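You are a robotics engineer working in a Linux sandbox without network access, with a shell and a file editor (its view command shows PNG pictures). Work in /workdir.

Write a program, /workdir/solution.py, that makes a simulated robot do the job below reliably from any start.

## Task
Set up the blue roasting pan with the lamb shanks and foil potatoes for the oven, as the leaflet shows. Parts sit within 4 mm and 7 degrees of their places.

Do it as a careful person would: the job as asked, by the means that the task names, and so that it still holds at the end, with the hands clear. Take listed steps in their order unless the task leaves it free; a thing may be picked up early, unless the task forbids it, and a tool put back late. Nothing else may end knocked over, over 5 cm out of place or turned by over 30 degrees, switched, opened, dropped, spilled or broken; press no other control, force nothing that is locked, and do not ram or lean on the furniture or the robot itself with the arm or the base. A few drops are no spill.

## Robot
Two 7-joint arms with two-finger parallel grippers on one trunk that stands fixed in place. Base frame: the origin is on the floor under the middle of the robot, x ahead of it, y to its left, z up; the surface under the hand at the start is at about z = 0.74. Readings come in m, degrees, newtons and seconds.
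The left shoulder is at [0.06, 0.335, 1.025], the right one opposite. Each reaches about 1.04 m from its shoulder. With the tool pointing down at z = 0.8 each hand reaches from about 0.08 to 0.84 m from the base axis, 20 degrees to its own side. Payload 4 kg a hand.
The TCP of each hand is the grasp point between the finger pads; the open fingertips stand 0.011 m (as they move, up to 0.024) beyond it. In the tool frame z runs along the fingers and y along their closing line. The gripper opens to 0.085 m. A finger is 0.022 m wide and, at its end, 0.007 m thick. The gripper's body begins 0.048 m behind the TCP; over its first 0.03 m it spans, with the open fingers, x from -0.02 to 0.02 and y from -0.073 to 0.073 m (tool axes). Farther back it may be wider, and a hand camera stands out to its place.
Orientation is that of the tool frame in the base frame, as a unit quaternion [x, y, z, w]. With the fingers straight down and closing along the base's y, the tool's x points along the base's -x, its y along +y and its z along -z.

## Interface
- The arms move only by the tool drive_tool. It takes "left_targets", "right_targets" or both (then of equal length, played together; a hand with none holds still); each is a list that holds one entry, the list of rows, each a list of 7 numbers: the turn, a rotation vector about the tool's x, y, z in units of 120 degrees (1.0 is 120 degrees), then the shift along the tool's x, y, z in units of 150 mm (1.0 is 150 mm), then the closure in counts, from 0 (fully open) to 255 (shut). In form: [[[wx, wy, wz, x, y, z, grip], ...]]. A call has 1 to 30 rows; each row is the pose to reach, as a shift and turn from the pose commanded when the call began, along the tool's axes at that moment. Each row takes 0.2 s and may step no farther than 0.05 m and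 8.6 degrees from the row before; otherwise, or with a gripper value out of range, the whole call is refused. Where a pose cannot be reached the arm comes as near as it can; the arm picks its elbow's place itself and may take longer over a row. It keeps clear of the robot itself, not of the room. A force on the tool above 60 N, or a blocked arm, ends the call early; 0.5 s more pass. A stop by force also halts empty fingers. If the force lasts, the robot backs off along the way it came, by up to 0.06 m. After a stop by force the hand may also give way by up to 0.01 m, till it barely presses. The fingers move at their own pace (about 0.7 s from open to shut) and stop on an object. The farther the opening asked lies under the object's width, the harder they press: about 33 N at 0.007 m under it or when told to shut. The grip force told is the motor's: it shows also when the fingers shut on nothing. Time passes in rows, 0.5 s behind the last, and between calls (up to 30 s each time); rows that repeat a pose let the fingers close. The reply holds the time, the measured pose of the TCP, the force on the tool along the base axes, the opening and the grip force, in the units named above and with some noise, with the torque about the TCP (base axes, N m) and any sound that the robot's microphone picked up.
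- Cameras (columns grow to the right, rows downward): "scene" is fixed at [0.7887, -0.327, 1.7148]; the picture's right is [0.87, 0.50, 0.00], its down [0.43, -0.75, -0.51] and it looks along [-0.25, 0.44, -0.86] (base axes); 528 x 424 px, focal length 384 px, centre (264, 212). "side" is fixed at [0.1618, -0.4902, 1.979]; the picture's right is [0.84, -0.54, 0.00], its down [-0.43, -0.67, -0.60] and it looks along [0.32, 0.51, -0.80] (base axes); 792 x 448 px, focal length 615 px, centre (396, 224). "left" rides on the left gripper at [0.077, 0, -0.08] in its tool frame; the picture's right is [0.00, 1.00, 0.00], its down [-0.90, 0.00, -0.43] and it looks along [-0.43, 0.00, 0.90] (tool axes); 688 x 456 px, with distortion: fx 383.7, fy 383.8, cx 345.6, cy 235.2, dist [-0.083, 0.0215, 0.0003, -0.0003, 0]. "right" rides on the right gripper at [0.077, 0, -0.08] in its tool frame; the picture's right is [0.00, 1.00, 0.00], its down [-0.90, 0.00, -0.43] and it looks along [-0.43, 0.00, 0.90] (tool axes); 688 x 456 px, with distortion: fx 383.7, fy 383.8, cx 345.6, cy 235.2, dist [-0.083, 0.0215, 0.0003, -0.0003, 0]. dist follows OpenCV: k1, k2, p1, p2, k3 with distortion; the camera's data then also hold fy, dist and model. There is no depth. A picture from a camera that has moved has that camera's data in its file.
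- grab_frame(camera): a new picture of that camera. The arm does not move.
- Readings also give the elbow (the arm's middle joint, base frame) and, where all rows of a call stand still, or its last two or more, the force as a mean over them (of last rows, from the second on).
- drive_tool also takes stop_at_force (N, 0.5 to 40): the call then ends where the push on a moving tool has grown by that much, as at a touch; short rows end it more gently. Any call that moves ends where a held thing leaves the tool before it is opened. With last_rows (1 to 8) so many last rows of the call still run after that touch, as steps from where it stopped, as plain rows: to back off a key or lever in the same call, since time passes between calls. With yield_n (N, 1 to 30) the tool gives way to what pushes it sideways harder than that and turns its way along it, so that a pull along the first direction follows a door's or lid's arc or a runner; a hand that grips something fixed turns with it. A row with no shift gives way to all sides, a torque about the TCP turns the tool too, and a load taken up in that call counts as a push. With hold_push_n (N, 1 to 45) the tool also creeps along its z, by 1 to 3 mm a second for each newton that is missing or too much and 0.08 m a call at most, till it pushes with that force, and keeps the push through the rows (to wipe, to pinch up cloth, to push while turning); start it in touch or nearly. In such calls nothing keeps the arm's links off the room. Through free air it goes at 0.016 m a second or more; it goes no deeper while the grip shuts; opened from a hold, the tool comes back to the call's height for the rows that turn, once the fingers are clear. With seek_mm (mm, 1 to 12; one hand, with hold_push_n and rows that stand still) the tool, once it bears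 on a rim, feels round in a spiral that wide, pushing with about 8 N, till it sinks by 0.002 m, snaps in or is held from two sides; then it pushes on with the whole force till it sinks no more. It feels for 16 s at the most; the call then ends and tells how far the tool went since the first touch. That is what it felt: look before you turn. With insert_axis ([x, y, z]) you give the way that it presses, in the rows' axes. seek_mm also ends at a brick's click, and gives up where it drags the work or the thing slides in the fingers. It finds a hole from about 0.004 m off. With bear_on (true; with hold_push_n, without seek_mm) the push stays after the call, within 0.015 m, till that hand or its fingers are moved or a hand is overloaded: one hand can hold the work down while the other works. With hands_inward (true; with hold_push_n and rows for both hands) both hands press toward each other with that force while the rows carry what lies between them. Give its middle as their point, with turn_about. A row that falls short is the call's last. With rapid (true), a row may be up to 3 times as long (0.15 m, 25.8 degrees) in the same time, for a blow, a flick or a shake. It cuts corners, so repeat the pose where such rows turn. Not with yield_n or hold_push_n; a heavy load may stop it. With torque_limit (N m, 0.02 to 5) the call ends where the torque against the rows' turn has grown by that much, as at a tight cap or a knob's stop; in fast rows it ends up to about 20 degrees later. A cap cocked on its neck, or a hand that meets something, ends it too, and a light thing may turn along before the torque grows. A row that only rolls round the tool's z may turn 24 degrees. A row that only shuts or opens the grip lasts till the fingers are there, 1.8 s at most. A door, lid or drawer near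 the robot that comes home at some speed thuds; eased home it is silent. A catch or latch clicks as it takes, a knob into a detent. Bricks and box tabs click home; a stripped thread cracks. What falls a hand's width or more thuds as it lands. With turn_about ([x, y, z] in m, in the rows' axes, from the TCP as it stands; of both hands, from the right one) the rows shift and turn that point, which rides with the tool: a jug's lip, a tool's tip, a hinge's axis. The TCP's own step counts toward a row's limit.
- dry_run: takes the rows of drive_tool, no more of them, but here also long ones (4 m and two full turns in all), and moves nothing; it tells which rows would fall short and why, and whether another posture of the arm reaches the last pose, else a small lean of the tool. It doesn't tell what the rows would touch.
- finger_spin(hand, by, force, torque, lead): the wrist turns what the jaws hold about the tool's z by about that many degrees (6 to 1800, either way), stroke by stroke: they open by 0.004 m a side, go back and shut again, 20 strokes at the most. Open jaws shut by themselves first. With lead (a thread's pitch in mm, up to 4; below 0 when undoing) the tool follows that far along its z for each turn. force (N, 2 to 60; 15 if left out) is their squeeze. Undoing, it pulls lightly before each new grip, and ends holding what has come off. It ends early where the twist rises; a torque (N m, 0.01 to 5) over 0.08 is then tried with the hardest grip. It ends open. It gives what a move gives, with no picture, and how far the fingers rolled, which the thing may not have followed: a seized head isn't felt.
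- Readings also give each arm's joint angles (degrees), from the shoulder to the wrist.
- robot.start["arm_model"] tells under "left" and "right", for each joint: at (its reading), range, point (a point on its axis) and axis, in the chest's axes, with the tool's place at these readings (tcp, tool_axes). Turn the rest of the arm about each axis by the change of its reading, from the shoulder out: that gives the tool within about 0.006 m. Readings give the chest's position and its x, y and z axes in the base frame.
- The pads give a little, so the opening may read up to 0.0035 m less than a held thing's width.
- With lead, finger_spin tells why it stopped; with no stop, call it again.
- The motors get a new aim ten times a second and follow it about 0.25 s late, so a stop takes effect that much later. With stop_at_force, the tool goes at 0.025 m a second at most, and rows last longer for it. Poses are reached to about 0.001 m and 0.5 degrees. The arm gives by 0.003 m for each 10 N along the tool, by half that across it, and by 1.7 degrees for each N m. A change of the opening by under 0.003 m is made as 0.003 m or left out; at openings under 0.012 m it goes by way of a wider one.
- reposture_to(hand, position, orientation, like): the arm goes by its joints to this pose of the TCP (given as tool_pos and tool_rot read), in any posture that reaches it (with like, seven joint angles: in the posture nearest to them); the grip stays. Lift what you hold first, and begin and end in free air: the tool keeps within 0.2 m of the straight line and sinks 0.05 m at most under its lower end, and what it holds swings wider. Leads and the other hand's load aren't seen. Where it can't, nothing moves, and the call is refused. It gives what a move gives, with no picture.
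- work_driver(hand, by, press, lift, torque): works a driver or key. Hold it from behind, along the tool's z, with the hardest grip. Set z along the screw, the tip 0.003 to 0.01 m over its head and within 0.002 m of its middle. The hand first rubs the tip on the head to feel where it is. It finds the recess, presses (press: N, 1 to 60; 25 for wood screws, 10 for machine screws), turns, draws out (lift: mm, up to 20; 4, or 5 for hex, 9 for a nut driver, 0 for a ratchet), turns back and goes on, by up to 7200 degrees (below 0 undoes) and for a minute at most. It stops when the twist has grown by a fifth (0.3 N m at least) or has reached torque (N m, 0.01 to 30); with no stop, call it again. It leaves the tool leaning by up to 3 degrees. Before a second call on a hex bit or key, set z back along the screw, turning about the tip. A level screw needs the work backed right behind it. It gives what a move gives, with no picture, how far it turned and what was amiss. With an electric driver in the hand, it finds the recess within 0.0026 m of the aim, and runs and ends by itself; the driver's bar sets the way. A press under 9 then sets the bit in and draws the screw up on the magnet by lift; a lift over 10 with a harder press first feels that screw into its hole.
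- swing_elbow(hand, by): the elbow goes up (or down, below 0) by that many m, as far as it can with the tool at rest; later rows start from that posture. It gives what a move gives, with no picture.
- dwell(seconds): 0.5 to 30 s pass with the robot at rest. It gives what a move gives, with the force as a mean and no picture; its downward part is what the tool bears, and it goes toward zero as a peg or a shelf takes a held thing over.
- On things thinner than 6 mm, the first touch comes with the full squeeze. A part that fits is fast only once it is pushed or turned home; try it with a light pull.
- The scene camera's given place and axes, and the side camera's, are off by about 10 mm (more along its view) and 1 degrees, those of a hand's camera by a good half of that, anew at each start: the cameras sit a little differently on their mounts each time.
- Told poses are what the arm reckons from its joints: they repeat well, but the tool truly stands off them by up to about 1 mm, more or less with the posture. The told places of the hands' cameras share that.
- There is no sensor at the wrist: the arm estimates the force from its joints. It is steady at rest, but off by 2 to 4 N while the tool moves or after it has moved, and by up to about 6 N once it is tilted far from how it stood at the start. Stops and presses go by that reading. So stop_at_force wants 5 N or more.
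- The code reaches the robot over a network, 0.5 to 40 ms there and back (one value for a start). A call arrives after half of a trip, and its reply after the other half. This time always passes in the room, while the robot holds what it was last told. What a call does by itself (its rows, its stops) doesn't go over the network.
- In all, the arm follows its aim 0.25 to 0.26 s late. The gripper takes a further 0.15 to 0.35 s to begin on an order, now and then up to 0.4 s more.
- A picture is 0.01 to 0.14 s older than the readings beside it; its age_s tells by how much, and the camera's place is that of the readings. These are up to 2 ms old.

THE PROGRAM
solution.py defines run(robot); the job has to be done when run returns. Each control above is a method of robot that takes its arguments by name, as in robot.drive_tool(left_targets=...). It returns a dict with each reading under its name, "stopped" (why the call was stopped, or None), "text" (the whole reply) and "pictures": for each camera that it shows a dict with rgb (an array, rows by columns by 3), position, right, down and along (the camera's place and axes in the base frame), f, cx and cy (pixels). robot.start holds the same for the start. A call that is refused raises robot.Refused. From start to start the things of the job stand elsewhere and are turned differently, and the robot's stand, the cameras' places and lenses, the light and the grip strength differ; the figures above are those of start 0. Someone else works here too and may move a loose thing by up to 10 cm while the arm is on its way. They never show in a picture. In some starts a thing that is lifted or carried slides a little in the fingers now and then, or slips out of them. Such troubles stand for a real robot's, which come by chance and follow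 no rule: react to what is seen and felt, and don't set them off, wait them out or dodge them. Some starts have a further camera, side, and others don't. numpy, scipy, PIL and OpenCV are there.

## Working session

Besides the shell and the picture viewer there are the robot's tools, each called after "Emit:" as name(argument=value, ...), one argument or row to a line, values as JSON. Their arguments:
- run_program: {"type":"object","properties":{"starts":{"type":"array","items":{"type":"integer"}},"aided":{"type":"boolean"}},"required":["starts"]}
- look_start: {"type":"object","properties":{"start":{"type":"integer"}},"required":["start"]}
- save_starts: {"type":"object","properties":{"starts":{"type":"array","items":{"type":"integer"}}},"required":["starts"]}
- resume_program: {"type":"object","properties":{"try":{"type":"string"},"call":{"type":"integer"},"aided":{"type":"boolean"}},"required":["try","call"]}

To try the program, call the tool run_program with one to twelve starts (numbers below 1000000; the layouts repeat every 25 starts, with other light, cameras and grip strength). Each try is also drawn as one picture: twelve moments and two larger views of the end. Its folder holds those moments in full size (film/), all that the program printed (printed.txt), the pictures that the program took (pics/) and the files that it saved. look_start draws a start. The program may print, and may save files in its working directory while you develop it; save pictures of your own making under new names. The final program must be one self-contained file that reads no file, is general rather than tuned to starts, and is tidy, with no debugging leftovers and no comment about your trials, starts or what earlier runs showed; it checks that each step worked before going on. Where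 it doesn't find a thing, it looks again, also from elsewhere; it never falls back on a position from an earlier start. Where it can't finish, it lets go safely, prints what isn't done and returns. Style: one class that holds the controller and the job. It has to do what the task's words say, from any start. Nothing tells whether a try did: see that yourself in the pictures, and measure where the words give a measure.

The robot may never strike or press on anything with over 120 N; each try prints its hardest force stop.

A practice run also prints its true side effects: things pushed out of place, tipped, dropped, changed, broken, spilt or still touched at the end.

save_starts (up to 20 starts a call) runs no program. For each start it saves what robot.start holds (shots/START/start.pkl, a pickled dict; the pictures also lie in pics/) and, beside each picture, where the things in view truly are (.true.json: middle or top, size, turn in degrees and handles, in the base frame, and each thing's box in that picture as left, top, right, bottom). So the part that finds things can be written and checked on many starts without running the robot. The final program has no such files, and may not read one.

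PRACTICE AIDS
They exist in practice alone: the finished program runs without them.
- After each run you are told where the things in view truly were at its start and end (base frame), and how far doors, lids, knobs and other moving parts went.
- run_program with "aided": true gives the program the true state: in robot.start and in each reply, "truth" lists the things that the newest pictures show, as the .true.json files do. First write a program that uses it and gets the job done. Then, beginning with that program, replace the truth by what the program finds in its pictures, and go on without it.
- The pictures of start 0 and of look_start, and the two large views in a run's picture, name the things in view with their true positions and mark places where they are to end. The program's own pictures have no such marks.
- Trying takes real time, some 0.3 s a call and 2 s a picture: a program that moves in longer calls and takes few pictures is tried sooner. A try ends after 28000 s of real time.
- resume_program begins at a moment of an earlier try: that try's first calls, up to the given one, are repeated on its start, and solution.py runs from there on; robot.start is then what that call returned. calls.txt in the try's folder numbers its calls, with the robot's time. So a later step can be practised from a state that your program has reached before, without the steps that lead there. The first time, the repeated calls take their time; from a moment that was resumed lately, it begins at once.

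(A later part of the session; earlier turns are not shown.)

```bash
cd /workdir; cat src/p5_job.py
```

```text
# ---------------------------------------------------------------- the job

class Stuck(Exception):
    """The job cannot go on."""


class RoastingJob:
    """Drives the left arm and its camera, keeps track of the parts, and works through the leaflet."""

    def __init__(self, robot):
        self.robot = robot
        self.reply = robot.start
        self.opening = OPEN
        self.leeway = BRUSH
        self.mount = np.eye(4)
        self.overview = []
        self.wood = self.pan = self.top = self.bare = self.held = self.last_seen = None
        self.room = [box((-1000, 2000), (-2000, 2000), (0, TABLE / MM))]
        self.seats = [Record(kind=kind, place=place, yaw=yaw, pose=None, part=None, tries=0)
                      for kind, place, yaw in SEATS]
        self.parts = [Record(kind=kind, pose=None, picture=None, failed=[])
                      for kind in KINDS for seat in self.seats if seat.kind == kind]

    def run(self):
        try:
            self.get_ready()
            self.calibrate()
            self.survey()
            self.fill_seats()
            for _ in range(3):
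                self.review()
                if not self.open_seats():
                    break
                self.fill_seats()
        except (Stuck, self.robot.Refused) as reason:
            print(f"Cannot go on: {reason}")
        finally:
            self.withdraw()
        for seat in self.open_seats():
            print(f"Not done: the {seat.kind} is not in its place at {seat.place[:2]} mm from the pan's middle.")
        if not self.open_seats():
            print("The pan is set up as the leaflet shows.")

    # ------------------------------------------------------------ moving

    def tool(self):
        pose = frame(self.reply["left_tool_pos"])
        pose[:3, :3] = Rotation.from_quat(self.reply["left_tool_rot"]).as_matrix()
        return pose

    def stance(self):
        """The tool's stance, with the yaw counted as the wrist is wound."""
        return stance_of(self.tool(), bearing(self.tool()[:3, 3]) - self.reply["left_joint angles"][6])

    def drive(self, poses, **options):
        back, rows = inverse(self.tool()), []
        self.last_seen = None
        for pose in poses:
            turn = Rotation.from_matrix((back @ pose)[:3, :3]).as_rotvec(degrees=True)
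            rows.append(np.r_[turn / 120, (back @ pose)[:3, 3] / 0.15, 255 * (1 - self.opening / OPEN)].tolist())
        self.reply = self.robot.drive_tool(left_targets=[rows], **options)
        return not self.reply["stopped"]

    def follow(self, stances, step, **options):
        """Goes through the stances; False if something stopped the arm on its way."""
        path = path_through([self.stance()] + stances, step)
        for first in range(0, len(path), 20):
            rows = path_through([self.stance()] + path[first:first + 20], step)
            if not self.drive([pose_of(stance) for stance in rows], **options):
                return False
        return True

    def move(self, goal, step=0.02, **options):
        return self.follow([eased(stance_of(goal, self.stance()[3]))], step, **options)

    def set_fingers(self, opening):
        self.opening = opening
        self.drive([self.tool()])

    def travel(self, goal, load=None):
        """Goes up, across and down to the goal, by way of open space if the direct way is tight."""
        start, end = self.stance(), eased(stance_of(goal, bearing(goal[:3, 3])))
        height = TABLE + 0.13 if load is None else max(start[2], end[2])
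        up, over = (eased(np.r_[stance[:2], max(stance[2], height), stance[3:]]) for stance in (start, end))
        way = [up, over, end]
        if self.top:
            limits = [self.pan[0, 3], self.top.left - 0.17]
            detour = [np.r_[np.minimum(stance[:2], limits), stance[2:]] for stance in (up, over)]
            points = hand_points(OPEN) if load is None else np.vstack([hand_points(OPEN), load])
            gaps = [gap(apply(pose_of(stance), points), self.room) for stance in path_through([up, over], 0.03)]
            if min(gaps) < 0.02 and norm(up - over) > 0.05:
                way = [up, *detour, over, end]
        return self.follow(way, 0.04 if load is None else 0.025)

    def get_ready(self):
        """Parks the right arm, and brings the left one into a posture that serves the whole top."""
        self.robot.reposture_to(hand="right", position=[0.35, -0.42, 1.08], orientation=[1, 0, 0, 0],
                                like=[-15, 0, 0, 100, 0, 80, 15])
        pose = pose_of([0.5, SHOULDER[1], 1.08, 0, 18, 0])
        self.reply = self.robot.reposture_to(hand="left", position=pose[:3, 3].tolist(), like=[0, 15, 0, 95, 0, 55, 0],
                                             orientation=Rotation.from_matrix(pose[:3, :3]).as_quat().tolist())

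    def withdraw(self):
        try:
            if self.held:
                self.put_back(*self.held)
            self.travel(pose_of([0.45, SHOULDER[1], 1.05, 0, 10, 0]))
        except self.robot.Refused as reason:
            print(f"The arm stays where it is: {reason}")

    # ------------------------------------------------------------ looking

    def snap(self):
        shot = self.robot.grab_frame(camera="left")["pictures"]["left"]
        picture = develop(shot, self.tool(), min(self.reply["left_opening"], OPEN))
        picture.pose = picture.told @ self.mount
        return picture

    def look_at(self, target, distance=0.24, slant=(0, 0)):
        """A picture from straight above the target, or at a slant, as nearly as reach and room allow."""
        options = itertools.product((0, 30, -30, 60, -60, 90, -90), range(-30, 41, 10), range(-30, 31, 10))
        for turn, *more in sorted(options, key=lambda option: norm(option[1:]) + 0.12 * abs(option[0])):
            yaw = bearing(target) + turn
            pose = aimed_at(target, distance, yaw, 25 * towards(yaw)[:2] + slant + more)
            if reachable(pose) and gap(apply(pose, hand_points(OPEN)), self.room) > 0.025:
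                self.opening = OPEN
                self.travel(pose)
                break
        return self.snap()

    def look_round(self, offsets, distance):
        return [self.look_at(self.pan[:3, 3] + [x, y, 0], distance) for x, y in offsets]

    def calibrate(self):
        """Finds the pan, and on it both its exact place and how the camera sits on the hand."""
        pictures = []
        for x, y in FIRST_LOOKS:
            self.travel(pose_of([x, y, 1.1, 0, 28, 0]))
            pictures.append(self.snap())
            top = at_height(spread_over(range(400, 600, 10), range(0, 600, 10)), TABLE)
            self.wood = np.nanmedian(np.vstack([tones_at(picture, top) for picture in pictures]), axis=0)
            rough = pan_in(colour_map(pictures, self.wood, "blue", (0.35, 1.0, -0.2, 0.8), TABLE + 0.045))
            if rough is not None and self.measure_pan(rough, pictures):
                return
        raise Stuck("the pan is not to be seen")

    def measure_pan(self, rough, pictures):
        for yaw, lean, distance in ((0, 25, 0.3), (-80, 12, 0.28), (80, 12, 0.28), (0, 0, 0.22)):
            self.travel(aimed_at(rough[:3, 3], distance, yaw, (lean, 0)))
            pictures.append(self.snap())
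        fit = fit_outline(pictures[-5:], [PAN_LINING], PAN_WALLS,
                          lambda u, picture: inverse(nudged(picture.told, u[6:])) @ nudged(rough, u[:6]),
                          [0.01, 0.01, 0.001, 2, 0, 0, 0.006, 0.006, 0.009, 0.7, 0.7, 0.7], (30, 20, 10, 5),
                          swell=8 * MM, cue=BLUE_RIM)
        if fit.match < 0.5:
            return False
        self.mount = nudged(np.eye(4), fit.unknowns[6:])
        for picture in pictures:
            picture.pose = picture.told @ self.mount
        pan = moved_to(nudged(rough, fit.unknowns[:6]), [*nudged(rough, fit.unknowns[:6])[:2, 3], rough[2, 3]])

        def shows_frame(pose):
            return known_mean(np.array([likeness("blue", tones_at(picture, apply(pose, PAN_FRAME)) - self.wood)
                                        for picture in pictures]))

        self.pan = max(pan, pan @ frame(yaw=180), key=shows_frame)
        for seat in self.seats:
            seat.pose = self.pan @ frame(np.array(seat.place) * MM, seat.yaw)
        self.overview = pictures[-5:]
        return True

    def measure_room(self):
        """Finds where the top ends: at its front edge, at the wall on the left, and at the leaflet behind the pan."""
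        x, y = self.pan[:2, 3]
        front = x - 0.12 - end_of_top(self.overview, self.wood, np.array([x - 0.12, y, TABLE]), 180, 0.5, 0.6)
        left = y + 0.16 + end_of_top(self.overview, self.wood, np.array([x - 0.15, y + 0.16, TABLE]), 90, 0.5, 0.6)
        back = x + 0.11 + end_of_top(self.overview, self.wood, np.array([x + 0.11, y + 0.03, TABLE]), 0, 0.16, 0.2)
        self.top = Record(front=front, left=left, right=y - 0.56, area=(front + 0.006, 1.06, y - 0.62, left))
        wall = box((0, 1500), ((left + WALL_GAP) / MM, 2000), (700, 2000))
        leaflet, far_corner = (solid([(back / MM + dx, side / MM, TABLE / MM + dz) for side in sides
                                      for dx, dz in ((-4, 0), (136, 270), (220, 0))])
                               for sides in ((y - 0.215, left), (y - 1.0, y - 0.51)))
        self.room[1:] = placed(self.pan, PAN_WALLS) + [wall, leaflet, far_corner]

    def survey(self):
        """Looks over the top for the parts."""
        self.measure_room()
        self.overview += self.look_round(SURVEY, 0.4)
        self.measure_room()
        for part in self.parts:
            part.pose = self.recognise(part, self.overview, self.top.area, LIKELY)
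        for part in self.parts:
            if part.pose is None:
                self.locate(part)
        seen, self.bare = (colour_map(self.overview, self.wood, "wood", self.top.area, TABLE, blockers)
                           for blockers in ((), solids_of(self.others())))
        self.bare.cells[np.isfinite(seen.cells) & np.isnan(self.bare.cells)] = 1

    # ------------------------------------------------------------ finding and measuring

    def in_pan(self, pose, margin=0.0):
        return (np.abs(apply(inverse(self.pan), pose[:3, 3])[:2]) < np.array([0.107, 0.15]) + margin).all()

    def others(self, *parts):
        return [other for other in self.parts if other.pose is not None and not any(other is part for part in parts)]

    def obstacles(self, *parts):
        return self.room + solids_of(self.others(*parts))

    def lying(self, kind, pose, picture):
        """The pose, flat and at the height of what it lies on: the pan's floor, the rack, the board or the top."""
        if self.in_pan(pose):
            floor = PAN_FLOOR + (RACK_FLOOR if kind == "potato" and apply(inverse(self.pan), pose[:3, 3])[1] < 0 else 0)
        else:
            ring = at_height(oval(42, 42, 24) + pose[:2, 3], TABLE + BOARD)
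            tone = tones_at(picture, ring) - self.wood
            floor = BOARD if np.nansum(likeness("red", tone)) > np.nansum(likeness("wood", tone)) else 0
        return resting(KINDS[kind], pose, TABLE + floor)

    def measure(self, part, guess, pictures, tumbled=False, level=False):
        """The part's pose near a guess, and how well the pictures agree with it (0 to 1).

        With level, it keeps the height and tilt of the guess.
        """
        kind, foil = KINDS[part.kind], part.kind == "potato"
        if foil and not self.in_pan(guess):
            pose = None if tumbled else fit_foil(pictures[0], self.wood, guess)
            return (guess, 0.0) if pose is None else (pose, 0.9)
        units = [MM, MM, 0, 1, 0, 0] if level else [MM, MM, MM, 1, 1, 1]
        spread = np.array(kind.tumbled if tumbled else kind.spread) * units
        posture, blockers = posture_of(kind, guess), self.obstacles(part)[1:]
        fit = fit_outline(pictures, posture.edges, kind.solids,
                          lambda u, picture: inverse(picture.pose) @ nudged_level(guess, u), spread,
                          (36, 22, 12, 6) if tumbled else (14, 6), blockers,
                          cue=DARK_RIM if foil else None, rim=posture is kind.side)
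        pose = nudged_level(guess, fit.unknowns)
        colour = np.nan_to_num(colour_share(pictures[0], self.wood, kind, pose, blockers), nan=0.4)
        return pose, fit.match * min(1.0, fit.share / 0.35) * ramp(colour, 0.1, 0.5)

    def seeds(self, part, pictures, area, guess):
        """Rough poses at which the part may be: where its colour and shape show, at the guess, in a seat nearby."""
        kind, blockers = KINDS[part.kind], self.obstacles(part)[1:]
        plan = colour_map(pictures, self.wood, kind.colour, area, TABLE + kind.level, blockers)
        seeds = best_matches(plan, kind.stencil, 5)
        if kind.side:
            postures = [frame()] + [frame(yaw=yaw, roll=kind.side.roll) for yaw in (0, 180)]
            seeds += [(pose @ posture, score)
                      for pose, score in best_matches(plan, kind.side.stencil, 3) for posture in postures]
        seeds.sort(key=lambda seed: -seed[1])
        if guess is not None:
            seeds += [(guess, 0)] + [(seat.pose, 0) for seat in self.open_seats(part) if apart(seat.pose, guess) < 0.1]
            if part.kind == "potato" and self.in_pan(guess, 0.05):
                plan = colour_map(pictures, self.wood, "bright", self.area_round(self.pan, 0.15), plan.height, blockers)
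                seeds += [(pose, 0) for pose, _ in best_matches(plan, RIM_STENCIL, 8) if self.in_pan(pose)]
        return seeds

    def recognise(self, part, pictures, area, certainty, guess=None, refuted=()):
        """The pose in the area at which the pictures show the part best, or None if none has that certainty.

        A part that does not lie flat anywhere is tried as having tumbled on to something.
        """
        kind, blockers, finds = KINDS[part.kind], self.obstacles(part)[1:], []

        def attempt(seed, showing, score=0.0, tumbled=False):
            pose, match = self.measure(part, seed, showing, tumbled)
            if part.kind == "potato" and not self.in_pan(pose):
                match = max(match * (1 + 0.1 * score), 0.44 * score)
            possible = pose[1, 3] > self.top.right and gap(pose[None, :3, 3], blockers) > 8 * MM
            if possible and sum(apart(pose, place) < 0.02 for place in refuted) < 2:
                merit = match - 0.07 * tumbled - (0 if guess is None else min(apart(pose, guess), 0.1))
                finds.append(Record(pose=pose, match=match, merit=merit, seed=seed, showing=showing))
                finds.sort(key=lambda find: -find.merit)

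        for seed, score in self.seeds(part, pictures, area, guess):
            showing = sorted((picture for picture in pictures if shows(picture, seed[:3, 3])),
                             key=lambda picture: apart(picture.pose, seed))[:2]
            if showing:
                attempt(self.lying(part.kind, seed, showing[0]), showing, score)
< truncated lines 281-399 >
...ld else (0,))]
        start = steadied(kind, part.pose)
        options = []
        for grip, flip, goal, other_flip in itertools.product(grips or kind.grips, flips, goals, flips):
            pick, place = start @ flip @ grip.pose, goal @ other_flip @ grip.pose
            if not all(reachable(pose) and reachable(raised(pose, 0.075), 0.025) for pose in (pick, place)):
                continue
            turns = twist(pick), twist(place)
            if norm(turns, np.inf) < TWIST and (not grips or abs(turns[0] - turns[1]) < 45):
                cost = grip.cost + 0.05 * norm(turns, 1) + 40 * sum(grip is failed for failed in part.failed)
                options.append(Record(cost=cost, grip=grip, hold=flip @ grip.pose, pick=pick, place=place, goal=goal))
        around = self.obstacles(part, *ignoring)
        own = placed(start, kind.solids)
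        lowest = min(piece.corners[:, 2].min() for piece in own)
        before = around + own + placed(frame([*start[:2, 3], lowest]), [box((-90, 90), (-90, 90), (-20, 0))])
        best = Record(cost=np.inf)
        for option in sorted(options, key=lambda option: option.cost):
            if option.cost >= best.cost:
                break
            after, letting_go = around + placed(option.goal, kind.solids), raised(option.place, option.grip.drop)
            cost, option.release = roomiest(letting_go, option.grip, after, self.leeway)
            option.cost += cost
            if option.cost < best.cost:
                cost, option.opening = roomiest(option.pick, option.grip, before, self.leeway)
                option.cost += cost
            if option.cost < best.cost:
                lifts = [raised(pose, rise) for pose in (option.pick, letting_go) for rise in (0.012, 0.03)]
                option.cost += crowding(lifts, option.grip.width, around, self.leeway) / 2
                best = min(best, option, key=lambda option: option.cost)
        return best if best.cost < np.inf else None

    def plan_into(self, part, seat, ignoring=()):
        """The plan for a seat, if no loose part lies in it."""
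        kind = KINDS[part.kind]
        loose = solids_of(other for other in self.others(part, *ignoring) if not self.seat_of(other))
        if gap(apply(seat.pose, surface(kind.solids, 6 * MM)), loose) < -self.leeway - 0.6 * MM:
            return None
        return self.plan(part, [seat.pose], ignoring=ignoring)

    def clearance(self, part, pose):
        return gap(apply(pose, surface(KINDS[part.kind].solids, 12 * MM)), self.obstacles(part)[1:], 0.07)

    def bare_spots(self, part):
        """Poses on the bare top with room all round them, the nearest first.

        For a shank that points the wrong way they are a quarter turn on, as the wrist may not manage a half turn.
        """
        wood = cv2.blur(np.nan_to_num(self.bare.cells).astype(np.float32), (9, 9)) > 0.5
        margins = cv2.distanceTransform(np.pad(wood, 1).astype(np.uint8), cv2.DIST_L2, 3)[1:-1, 1:-1] * CELL
        kind, corner = KINDS[part.kind], np.array([self.bare.xs[0], self.bare.ys[0]])
        flat, points = resting(kind, part.pose, TABLE), surface(kind.solids, 12 * MM)

        def free(spot):
            cells = np.clip((apply(spot, points)[:, :2] - corner) // CELL, 0, np.array(wood.shape) - 1).astype(int)
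            return margins[tuple(cells.T)].min() > 0.025 and self.clearance(part, spot) > 0.033

        places = itertools.product(np.arange(self.top.front + 0.14, self.pan[0, 3] + 0.05, 0.025),
                                   np.arange(self.top.right + 0.1, self.top.left - 0.12, 0.025), [flat[2, 3]])
        spots = [moved_to(flat, place) for place in places]
        spots = sorted((spot for spot in spots if apart(spot, flat) > 0.06), key=lambda spot: apart(spot, flat))
        turns = (0,) if kind.stencil.twofold or flat[:3, 0] @ self.pan[:3, 0] > -0.5 else (90, -90)
        return [spot for turn in turns
                for spot in itertools.islice(filter(free, (spot @ frame(yaw=turn) for spot in spots)), 2)]

    # ------------------------------------------------------------ handling

    def holding(self, plan):
        return self.reply["left_opening"] > 0.25 * plan.grip.width

    def firm(self, plan):
        """Whether the fingers still hold the part where it has the planned width."""
        return abs(self.reply["left_opening"] - plan.grip.width) < 0.002 + 0.1 * plan.grip.width

    def back_off(self):
        self.move(self.tool() @ frame([0, 0, -HOVER]), step=0.012)

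    def close_in(self, part, plan):
        """Brings the fingers to a part, unless a look from close by shows that it has been moved."""
        kind = KINDS[part.kind]
        self.opening = plan.opening
        self.travel(plan.pick @ frame([0, 0, -HOVER]))
        if angle_between(self.tool(), plan.pick) > 6:
            return False
        if kind.fitted or not self.in_pan(part.pose):
            picture = self.snap()
            pose, match = self.measure(part, part.pose, [picture])
            if match < LIKELY * kind.match or apart(pose, part.pose) > 9 * MM:
                return False
            part.pose = self.measure(part, part.pose, [part.picture, picture], level=True)[0]
            plan.pick = steadied(kind, part.pose) @ plan.hold
        self.move(plan.pick @ frame([0, 0, -0.04]))
        self.move(plan.pick, stop_at_force=10)
        return True

    def take(self, part, plan):
        if self.close_in(part, plan):
            if norm((self.tool() - plan.pick)[:3, 3]) < 4 * MM:
                self.set_fingers(0)
                if self.firm(plan):
                    self.held = part, plan
                    return True
                self.set_fingers(plan.opening)
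            self.back_off()
        part.failed.append(plan.grip)
        return False

    def carry(self, part, plan, place):
        """Brings what the hand holds to above a place, higher if it dangles; False if it has slipped out."""
        load = apply(inverse(plan.hold), surface(KINDS[part.kind].solids, 12 * MM))

        def lifted(pose):
            height = TABLE + CARRY + (0 if self.firm(plan) else 0.06)
            return raised(pose, max(0, height - apply(pose, load)[:, 2].min()))

        for _ in range(4):
            arrived = self.move(lifted(self.tool())) and self.holding(plan) and self.travel(lifted(place), load)
            if arrived or not self.holding(plan):
                break
        return arrived and self.holding(plan)

    def lower(self, part, plan, place, drop=0):
        """Lowers what the hand holds until it bears, or to the drop above that; False if it stays too high."""
        def short():
            return self.tool()[2, 3] - place[2, 3]

        fitted = KINDS[part.kind].fitted
        bottom = raised(place, -2 * MM if fitted else -6 * MM)
        arrived = self.move(raised(place, drop or 8 * MM), stop_at_force=8)
        if drop:
            return short() < drop + 4 * MM
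        if arrived:
            self.move(bottom, step=1.6 * MM, stop_at_force=6)
        if short() > 2.5 * MM and self.holding(plan):
            if fitted and self.in_pan(place):
                down = (self.tool()[:3, :3].T @ [0, 0, -1]).tolist()
                self.drive([self.tool()] * 2, hold_push_n=12, seek_mm=4, insert_axis=down)
            else:
                self.move(bottom, step=1.6 * MM, stop_at_force=7)
        if short() > 9 * MM:
            return False
        if not fitted and self.holding(plan):
            # What has slid in leaning fingers bears early, and lies aside by a matching amount.
            slide = UP - place[2, 1] * place[:3, 1]
            aside = shifted(place, slide / slide[2] * short())
            self.drive([raised(self.tool(), 3 * MM), raised(aside, 3 * MM), raised(aside, 1.5 * MM)])
        return True

    def let_go(self, part, plan, opening):
        part.pose = self.tool() @ inverse(plan.hold)
        self.set_fingers(min(max(opening, self.reply["left_opening"] + 3.3 * MM), OPEN))
        self.held = None
        self.back_off()

    def put_back(self, part, plan):
        """Sets what the hand holds down where it came from, or on the bare top if that was the pan."""
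        spots = self.bare_spots(part) if self.in_pan(part.pose) else []
        place = shifted(plan.pick, (spots[0] - part.pose)[:3, 3]) if spots else plan.pick
        if self.carry(part, plan, place):
            self.lower(part, plan, place)
        self.let_go(part, plan, plan.opening)

    def transfer(self, part, plan):
        """Lifts a part to its goal, and looks where it has come to lie."""
        if self.take(part, plan):
            above = self.carry(part, plan, plan.place) and self.firm(plan)
            if above and self.lower(part, plan, plan.place, plan.grip.drop) or not self.holding(plan):
                self.let_go(part, plan, plan.release)
            else:
                part.failed.append(plan.grip)
                self.put_back(part, plan)
        self.locate(part)

    def draw(self, part, goals, grips):
        """Slides a part to one of the goals without lifting it clear; False if there is no room for that."""
        plan = self.plan(part, goals, grips)
        if plan is None:
            return False
        if self.take(part, plan):
            way = [raised(plan.pick, 1.5 * MM), raised(plan.place, 1.5 * MM), raised(plan.place, 0.5 * MM)]
            self.follow([stance_of(pose, self.stance()[3]) for pose in way], 4 * MM, stop_at_force=20)
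            self.let_go(part, plan, plan.release)
        self.locate(part)
        return True

    def nudge(self, part, seat):
        """Slides home a part that lies flat and just off its seat; False if it cannot be done."""
        kind = KINDS[part.kind]
        near = apart(part.pose, seat.pose) < 15 * MM and abs(part.pose - seat.pose)[2, 3] < 4 * MM
        return near and len(kind.pinches) > 0 and seat.tries % 5 > 0 and self.draw(part, [seat.pose], kind.pinches)

    def put_aside(self, part):
        """Moves a part to where it has room. One that cannot be lifted is drawn to where it has more, or is nearer."""
        plan = self.plan(part, self.bare_spots(part))
        if plan:
            self.transfer(part, plan)
            return True
        if not KINDS[part.kind].drags or self.in_pan(part.pose):
            return False
        ways = [[shifted(levelled(part.pose), distance * towards(angle)) for distance in (0.03, 0.06, 0.09)]
                for angle in range(-180, 180, 45)]
        goals = [way[-1] for way in ways if min(self.clearance(part, pose) for pose in way) > -2 * MM]
        goals.sort(key=lambda goal: 0.4 * norm(goal[:3, 3] - SHOULDER) - self.clearance(part, goal))
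        return any(self.draw(part, [goal], KINDS[part.kind].drags) for goal in goals[:3])

    def stand_up(self, part):
        """Rolls a thin part that lies flat on its side back on to its foot; False if there is no room for that."""
        kind = KINDS[part.kind]
        if posture_of(kind, part.pose) is kind or askew(kind, part.pose) > 4:
            return False
        arc = kind.side.arc @ frame(yaw=heading(-part.pose[:3, 2]) - 90)[:3, :3].T
        plan = self.plan(part, [shifted(steadied(kind, part.pose), arc[-1] + [0, 0, 2 * MM])], kind.side.presses)
        if plan is None:
            return False
        if self.close_in(part, plan):
            if not self.move(raised(plan.pick, -5.5 * MM), step=1 * MM, stop_at_force=5):
                self.move(raised(self.tool(), -2.2 * MM))
            self.drive([shifted(self.tool(), shift) for shift in arc])
            self.back_off()
        self.locate(part)
        return True

    # ------------------------------------------------------------ the steps

    def fill_seats(self):
        while self.open_seats():
            self.work_on(self.open_seats()[0])

    def work_on(self, seat):
        """Makes one attempt at a seat: the nearest thing to do for it is done, and its outcome is measured."""
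        seat.tries += 1
        if seat.tries > 14:
            raise Stuck(f"the {seat.kind} will not go into its place")
        loose = [part for part in self.parts if part.kind == seat.kind and not self.seat_of(part)]
        part = min(loose, key=lambda part: (not self.in_pan(part.pose), apart(part.pose, seat.pose)))
        if len(loose) > 1 and not self.in_pan(part.pose):
            part = self.easiest(loose, seat)
        if self.last_seen is not part:
            self.locate(part)
        if self.seat_of(part):
            return
        if KINDS[part.kind].fitted and tilt(part.pose) > 6 and (self.stand_up(part) or self.put_aside(part)):
            return
        if not self.nudge(part, seat):
            plan = self.plan_into(part, seat)
            if plan:
                self.transfer(part, plan)
            elif not self.make_way(part, seat):
                self.leeway += MM
                self.last_seen = None
                return
        self.leeway = BRUSH

    def easiest(self, parts, seat):
        """The part to take next: the one nearest to the wall, unless another is much easier to take."""
        parts = sorted(parts, key=lambda part: -part.pose[1, 3])
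        costs = []
        for part in parts:
            plan = self.plan_into(part, seat)
            costs.append(plan.cost if plan else 1000 + 100 * len(part.failed) + part.pose[1, 3])
            if costs[-1] < 130:
                break
        return parts[np.argmin(costs)]

    def make_way(self, part, seat):
        """Moves a part to where it is easier to take, or else moves what is in the way; False if nothing can be."""
        spots = self.bare_spots(part)
        stand_ins = [Record(kind=part.kind, pose=spot, failed=[]) for spot in spots[::2]]
        if any(self.plan_into(stand_in, seat, [part]) for stand_in in stand_ins):
            if self.put_aside(part):
                return True

            def freed(others):
                return self.plan(part, spots, ignoring=others)
        else:
            def freed(others):
                return self.plan_into((stand_ins + [part])[0], seat, others + [part])

        def distance(other):
            return min(apart(other.pose, part.pose), apart(other.pose, seat.pose))

        near = [other for other in self.others(part)
                if distance(other) < 0.18 and not (KINDS[other.kind].fitted and self.seat_of(other))]
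        near.sort(key=lambda other: (self.seat_of(other) is not None, distance(other)))
        for other in [other for other in near if freed([other])] or (near if freed(near) else []):
            self.locate(other)
            if self.put_aside(other):
                return True
        return False

    def review(self):
        """Looks at both halves of the pan once more; a part that has shifted loses its seat."""
        for y in (0.076, -0.077):
            self.refresh(self.look_at(apply(self.pan, [0, y, 0.028])), self.parts)


def run(robot):
    RoastingJob(robot).run()
```

```bash
cd /workdir; sed -n 275,402p src/p5_job.py
```

```text
        for seed, score in self.seeds(part, pictures, area, guess):
            showing = sorted((picture for picture in pictures if shows(picture, seed[:3, 3])),
                             key=lambda picture: apart(picture.pose, seed))[:2]
            if showing:
                attempt(self.lying(part.kind, seed, showing[0]), showing, score)
                if seed is guess:
                    attempt(seed, showing, tumbled=askew(kind, seed) > 4)
        if finds and finds[0].match < kind.match + 0.12:
            for find, rise in itertools.product(finds[:4], (0.012, 0.04)):
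                sight = find.showing[0].pose[:3, 3] - find.seed[:3, 3]
                attempt(shifted(find.seed, sight * rise / sight[2]), find.showing, tumbled=True)
        return finds[0].pose if finds and finds[0].match > certainty * kind.match else None

    def searches(self, pose):
        """Ever wider sets of pictures in which to search for a part that was last known at this pose."""
        if pose is not None:
            if self.in_pan(pose, 0.05):
                for offset in PAN_QUARTERS:
                    yield self.look_round([offset], 0.26)
            yield [self.look_at(pose[:3, 3], 0.38)]
        for offsets in (SURVEY, WIDER_SURVEY):
            pictures = self.look_round(offsets, 0.4)
            yield pictures
            yield pictures

    def locate(self, part):
        """Measures a part from straight above; where it is not there, searches for it."""
        last, guess, refuted = part.pose, part.pose, []
        searches = self.searches(last)
        part.pose = None
        while len(refuted) < 14:
            if guess is None:
                pictures = next(searches, None)
                if pictures is None:
                    break
                guess = self.recognise(part, pictures, self.top.area, LIKELY, last, refuted)
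                continue
            picture = self.look_at(guess[:3, 3], 0.24 + 0.02 * (len(refuted) % 2))
            self.refresh(picture, self.others(part))
            found = self.recognise(part, [picture], self.area_round(guess), 1.0, guess)
            if found is not None and apart(found, guess) < 0.03:
                part.pose, part.picture = self.refine(part, found, picture), picture
                self.last_seen = part
                self.book(part)
                return
            refuted.append(guess)
            if found is None:
                found = self.recognise(part, [picture], self.area_round(guess), LIKELY, guess, refuted + [guess])
            guess = found
        raise Stuck(f"a {part.kind} is not to be found")

    def refine(self, part, pose, picture):
        """The pose of a part that a picture shows from above, brought into line with what it lies on."""
        kind, pictures = KINDS[part.kind], [picture]
        pose = self.sunk(part, pose, picture)
        if tilt(pose) > 4 or abs(pose - self.lying(part.kind, pose, picture))[2, 3] > 6 * MM:
            across = towards(heading(pose[:3, 0]) + 90)[:2]
            pictures += [self.look_at(pose[:3, 3], 0.24, slant * across) for slant in (-28, 28)]
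            pose = self.sunk(part, self.measure_tumbled(part, pose, pictures), picture)
        flat = self.lying(part.kind, pose, picture)
        if askew(kind, pose) > 5 or abs(pose - flat)[2, 3] > 4.5 * MM:
            return pose
        return self.measure(part, flat, pictures, level=not (kind.fitted and self.in_pan(pose)))[0]

    def sunk(self, part, pose, picture):
        """The pose of a potato let down on to what is under it, as its outline tells its height poorly."""
        if part.kind == "potato":
            flat, points, below = self.lying(part.kind, pose, picture), surface([POTATO], 5 * MM), self.obstacles(part)
            while pose[2, 3] > flat[2, 3] and gap(apply(raised(pose, -MM), points), below[1:]) > -3 * MM:
                pose = raised(pose, -MM)
            if pose[2, 3] < flat[2, 3] + 2 * MM:
                return flat
        return pose

    def measure_tumbled(self, part, pose, pictures):
        """The pose of a part that does not stand level, from pictures taken from above and from either side."""
        guesses = [pose]
        if KINDS[part.kind].side:
            upright = pose @ frame(roll=-math.degrees(math.atan2(pose[2, 1], pose[2, 2])))
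            guesses += [upright @ frame(roll=roll) for roll in (-100, -65, -30, 0, 30, 65, 100)]
        guesses = [self.measure(part, guess, pictures, True)[0] for guess in guesses]
        return max((self.measure(part, guess, pictures, True) for guess in guesses), key=lambda found: found[1])[0]

    def area_round(self, pose, half=0.22):
        (x, y), area = pose[:2, 3], self.top.area
        return max(x - half, area[0]), x + half, y - half, min(y + half, area[3])

    def refresh(self, picture, parts):
        """Measures afresh those parts that the picture shows from above; one that has shifted loses its seat."""
        for part in parts:
            if apart(picture.pose, part.pose) < 0.09 and shows(picture, part.pose[:3, 3], 70):
                kind, seat = KINDS[part.kind], self.seat_of(part)
                pose, match = self.measure(part, part.pose, [picture], level=True)
                if match > LIKELY * kind.match:
                    part.pose = pose
                if seat and (match < LIKELY * kind.match or not self.sits(part, seat, FAIR + 0.2 * MM)):
                    seat.part = None

    # ------------------------------------------------------------ keeping track of the seats

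    def open_seats(self, part=None):
        return [seat for seat in self.seats
                if (seat.part is None or seat.part is part) and (part is None or seat.kind == part.kind)]

    def seat_of(self, part):
        return next((seat for seat in self.seats if seat.part is part), None)

    def sits(self, part, seat, limit):
        """Whether a part is within this distance of its seat, and within a matching angle."""
        offset = inverse(seat.pose) @ part.pose
        turn = wrap(heading(offset[:3, 0]), 180 if KINDS[part.kind].stencil.twofold else 360)
        off = max(norm(offset[:2, 3]), abs(turn) * 0.55 * MM, tilt(offset) * 0.45 * MM)
        return off < limit and abs(offset[2, 3]) < 5 * MM

    def book(self, part):
        for seat in self.open_seats(part):
            seat.part = part if self.sits(part, seat, SNUG if seat.tries < 4 else FAIR) else None

    # ------------------------------------------------------------ planning

    def plan(self, part, goals, grips=None, ignoring=()):
        """The easiest way to take a part and to let it go at one of the goals, or None if there is no room."""
        kind = KINDS[part.kind]
        flips = [frame(yaw=yaw) for yaw in ((0, 180) if kind.stencil.twofold else (0,))]
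        start = steadied(kind, part.pose)
        options = []
        for grip, flip, goal, other_flip in itertools.product(grips or kind.grips, flips, goals, flips):
```

```bash
cd /workdir; cat src/p1_geometry.py
```

```text
"""Sets up the roasting pan as the leaflet shows: divider, bone rest, rack, two shanks, four potatoes.

The left arm does the work and measures with its hand camera, which it first calibrates on the pan.
Every thing is modelled as a few convex solids. These serve to fit its outline in the pictures, to
tell what it hides, and to keep the hand clear of it. Lengths are in metres and angles in degrees;
the shapes are written in millimetres.
"""
import functools
import itertools
import math
from types import SimpleNamespace as Record

import cv2
import numpy as np
from scipy.spatial import ConvexHull
from scipy.spatial.transform import Rotation

MM = 0.001
TABLE = 0.74
PAN_FLOOR = 5 * MM
RACK_FLOOR = 4 * MM
BOARD = 10 * MM
WALL_GAP = 13 * MM
SHOULDER = np.array([0.06, 0.335, 1.025])
WRIST = 0.3095
REACH = (0.3, 0.722)
TWIST = 140
OPEN = 0.0855
HOVER = 0.055
CARRY = 0.08
BRUSH = 1.0 * MM
CELL = 2 * MM
LIKELY = 0.72
SNUG = 2.2 * MM
FAIR = 3.0 * MM
UP = np.array([0.0, 0.0, 1.0])
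DOWN = np.diag([1.0, -1.0, -1.0, 1.0])
LENS = np.array([0.077, 0.0, -0.08])
GAZE = np.array([-0.43, 0.0, 0.903])
FIRST_LOOKS = ((0.58, 0.36), (0.62, 0.42), (0.62, 0.2), (0.5, 0.45), (0.5, 0.05))
SURVEY = ((-0.02, 0.24), (-0.26, 0.24), (-0.24, -0.03), (-0.28, -0.28), (-0.1, -0.38), (0.12, -0.3))
WIDER_SURVEY = ((0.12, -0.45), (-0.2, -0.5), (-0.33, -0.1), (-0.33, 0.3), (0.08, 0.28), (0.05, 0))
PITCHES = (0, -10, 10, -20, 20, -30, 30)
PAN_QUARTERS = ((0.04, -0.1), (-0.04, -0.1), (-0.04, 0.08), (0.04, 0.08))

inverse = np.linalg.inv
norm = np.linalg.norm


# ---------------------------------------------------------------- geometry

def frame(position=(0, 0, 0), yaw=0.0, pitch=0.0, roll=0.0):
    pose = np.eye(4)
    pose[:3, :3] = Rotation.from_euler("ZYX", [yaw, pitch, roll], degrees=True).as_matrix()
    pose[:3, 3] = position
    return pose


def apply(pose, points):
    return np.asarray(points) @ pose[:3, :3].T + pose[:3, 3]


def moved_to(pose, position):
    pose = pose.copy()
    pose[:3, 3] = position
    return pose


def shifted(pose, shift):
    return moved_to(pose, pose[:3, 3] + shift)


def raised(pose, height):
    return shifted(pose, [0, 0, height])


def nudged(pose, change):
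    """The pose after a shift (three numbers) and a yaw, pitch and roll, all in its own axes."""
    return pose @ frame(change[:3], *change[3:])


def nudged_level(pose, change):
    """The same, in level axes that have the pose's heading."""
    return nudged(levelled(pose), change) @ inverse(levelled(pose)) @ pose


def apart(first, second):
    """The level distance between two poses."""
    return norm(first[:2, 3] - second[:2, 3])


def angle_between(first, second):
    return math.degrees(Rotation.from_matrix((inverse(first) @ second)[:3, :3]).magnitude())


def wrap(angle, period=360.0):
    return (angle + period / 2) % period - period / 2


def heading(vector):
    return math.degrees(math.atan2(vector[1], vector[0]))


def towards(angle):
    return np.array([math.cos(math.radians(angle)), math.sin(math.radians(angle)), 0.0])


def between(first, second):
    return math.degrees(math.acos(np.clip(first @ second, -1, 1)))


def solid(vertices):
    """A convex solid, with its corners and its bounding planes."""
    hull = ConvexHull(np.asarray(vertices, float) * MM)
    corners = hull.points[hull.vertices]
    planes = np.unique(hull.equations.round(6), axis=0)
    middle = corners.mean(axis=0)
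    return Record(corners=corners, planes=planes, middle=middle, radius=norm(corners - middle, axis=1).max())


def box(xs, ys, zs):
    return solid(list(itertools.product(xs, ys, zs)))


def lathe(profile, squash=1.0, sides=24):
    """A solid turned about x from (x, radius) pairs."""
    angles = np.arange(sides) * 2 * math.pi / sides
    return solid([(x, r * math.cos(a), squash * r * math.sin(a)) for x, r in profile for a in angles])


def placed(pose, solids):
    result = []
    for piece in solids:
        normals = piece.planes[:, :3] @ pose[:3, :3].T
        planes = np.c_[normals, piece.planes[:, 3] - normals @ pose[:3, 3]]
        result.append(Record(corners=apply(pose, piece.corners), planes=planes,
                             middle=apply(pose, piece.middle), radius=piece.radius))
    return result


def gap(points, solids, enough=0.03):
    """The least distance from the points to the solids, below zero where they overlap."""
    least, low, high = enough, points.min(axis=0) - enough, points.max(axis=0) + enough
    for piece in solids:
        if (piece.middle + piece.radius > low).all() and (piece.middle - piece.radius < high).all():
            inside = (points > piece.corners.min(axis=0) - least) & (points < piece.corners.max(axis=0) + least)
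            near = points[inside.all(axis=1)]
            least = (near @ piece.planes[:, :3].T + piece.planes[:, 3]).max(axis=1).min(initial=least)
    return least


def hidden(points, eye, solids, swell=-0.4 * MM):
    """Which of the points are hidden from the eye by solids that are swollen by so much."""
    result = np.zeros(len(points), bool)
    rays = (points - eye) / norm(points - eye, axis=1, keepdims=True)
    for piece in solids:
        aside = norm(piece.middle - eye) ** 2 - (rays @ (piece.middle - eye)) ** 2
        near = np.flatnonzero(aside < (piece.radius + 2 * abs(swell)) ** 2)
        here = points[near] @ piece.planes[:, :3].T + piece.planes[:, 3] - swell
        slope = piece.planes[:, :3] @ eye + piece.planes[:, 3] - swell - here
        crossing = -here / np.where(np.abs(slope) < 1e-12, 1e-12, slope)
        enters = np.where(slope <= -1e-12, crossing, 0).max(axis=1, initial=0)
        leaves = np.where(slope > -1e-12, crossing, 1).min(axis=1, initial=1)
        result[near] |= enters < leaves
    return result


def surface(solids, spacing):
    """The corners of the solids, and points that cover their faces at about this spacing."""
    points = []
    for piece in solids:
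        for triangle in piece.corners[ConvexHull(piece.corners).simplices]:
            count = math.ceil(norm(triangle - np.roll(triangle, 1, axis=0), axis=1).max() / spacing)
            shares = [(i, j, count - i - j) for i in range(count + 1) for j in range(count + 1 - i)]
            points.append(np.array(shares) / count @ triangle)
    points = np.vstack([piece.corners for piece in solids] + points)
    return points[np.unique((points / spacing).round(), axis=0, return_index=True)[1]]


def tilt(pose):
    return between(pose[:3, 2], UP)


def levelled(pose):
    return frame(pose[:3, 3], heading(pose[:3, 0]))


# ---------------------------------------------------------------- the arm
# A stance is a pose of the tool as six numbers: its position, its yaw, and its tip's lean along x and y.

def pose_of(stance):
    leaning = frame(stance[:3])
    leaning[:3, :3] = Rotation.from_rotvec([stance[5], -stance[4], 0], degrees=True).as_matrix()
    return leaning @ frame(yaw=stance[3]) @ DOWN


def stance_of(pose, near=0.0):
    """The stance of a pose, with the yaw that is nearest to the given one."""
    lean = between(pose[:3, 2], -UP) * towards(heading(pose[:3, 2]))[:2]
    yaw = -heading(pose_of([0, 0, 0, 0, *lean])[:3, :3].T @ pose[:3, 0])
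    return np.array([*pose[:3, 3], near + wrap(yaw - near), *lean])


def bearing(position):
    return heading(position[:3] - SHOULDER)


def twist(pose):
    """About how far the wrist is wound at this pose."""
    return wrap(stance_of(pose)[3] - bearing(pose[:3, 3]))


def stretch(pose):
    return norm(apply(pose, [0, 0, -WRIST]) - SHOULDER)


def reachable(pose, slack=0.0):
    leans_out = pose[:3, 2] @ towards(bearing(pose[:3, 3]))
    off_trunk = norm(apply(pose, [0, 0, -WRIST])[:2]) > 0.27
    return REACH[0] < stretch(pose) < REACH[1] + slack and leans_out > -0.27 and pose[2, 2] < -0.3 and off_trunk


def eased(stance):
    """The stance, leant outward by a few degrees if it is just beyond reach."""
    excess = np.clip(stretch(pose_of(stance)) - REACH[1], 0, 0.03)
    return stance + np.r_[0, 0, 0, 0, math.degrees(excess / WRIST) * towards(bearing(stance))[:2]]


def aimed_at(target, distance, yaw, lean):
    """The pose of the tool from which its camera looks at the target."""
    pose = pose_of([0, 0, 0, yaw, *lean])
    return moved_to(pose, target - apply(pose, LENS + distance * GAZE))


def approach(pose):
    return [pose @ frame([0, 0, -back]) for back in (0, 0.012, 0.025, HOVER)]


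def path_through(stances, step):
    """The stances from the first to the last, in steps that one row may take."""
    path = []
    for start, end in zip(stances, stances[1:]):
        change = end - start
        rows = max(norm(change[:3]) / step, (abs(change[3]) + norm(change[4:])) / 7.5)
        path += list(np.linspace(start, end, math.ceil(rows - 0.01) + 1)[1:])
    return path or [stances[-1]]


def fingertip(opening):
    """How far the fingertips stand beyond the TCP."""
    return math.sqrt(0.05715 ** 2 - (opening / 2 - 0.0055) ** 2) - 0.0329
```

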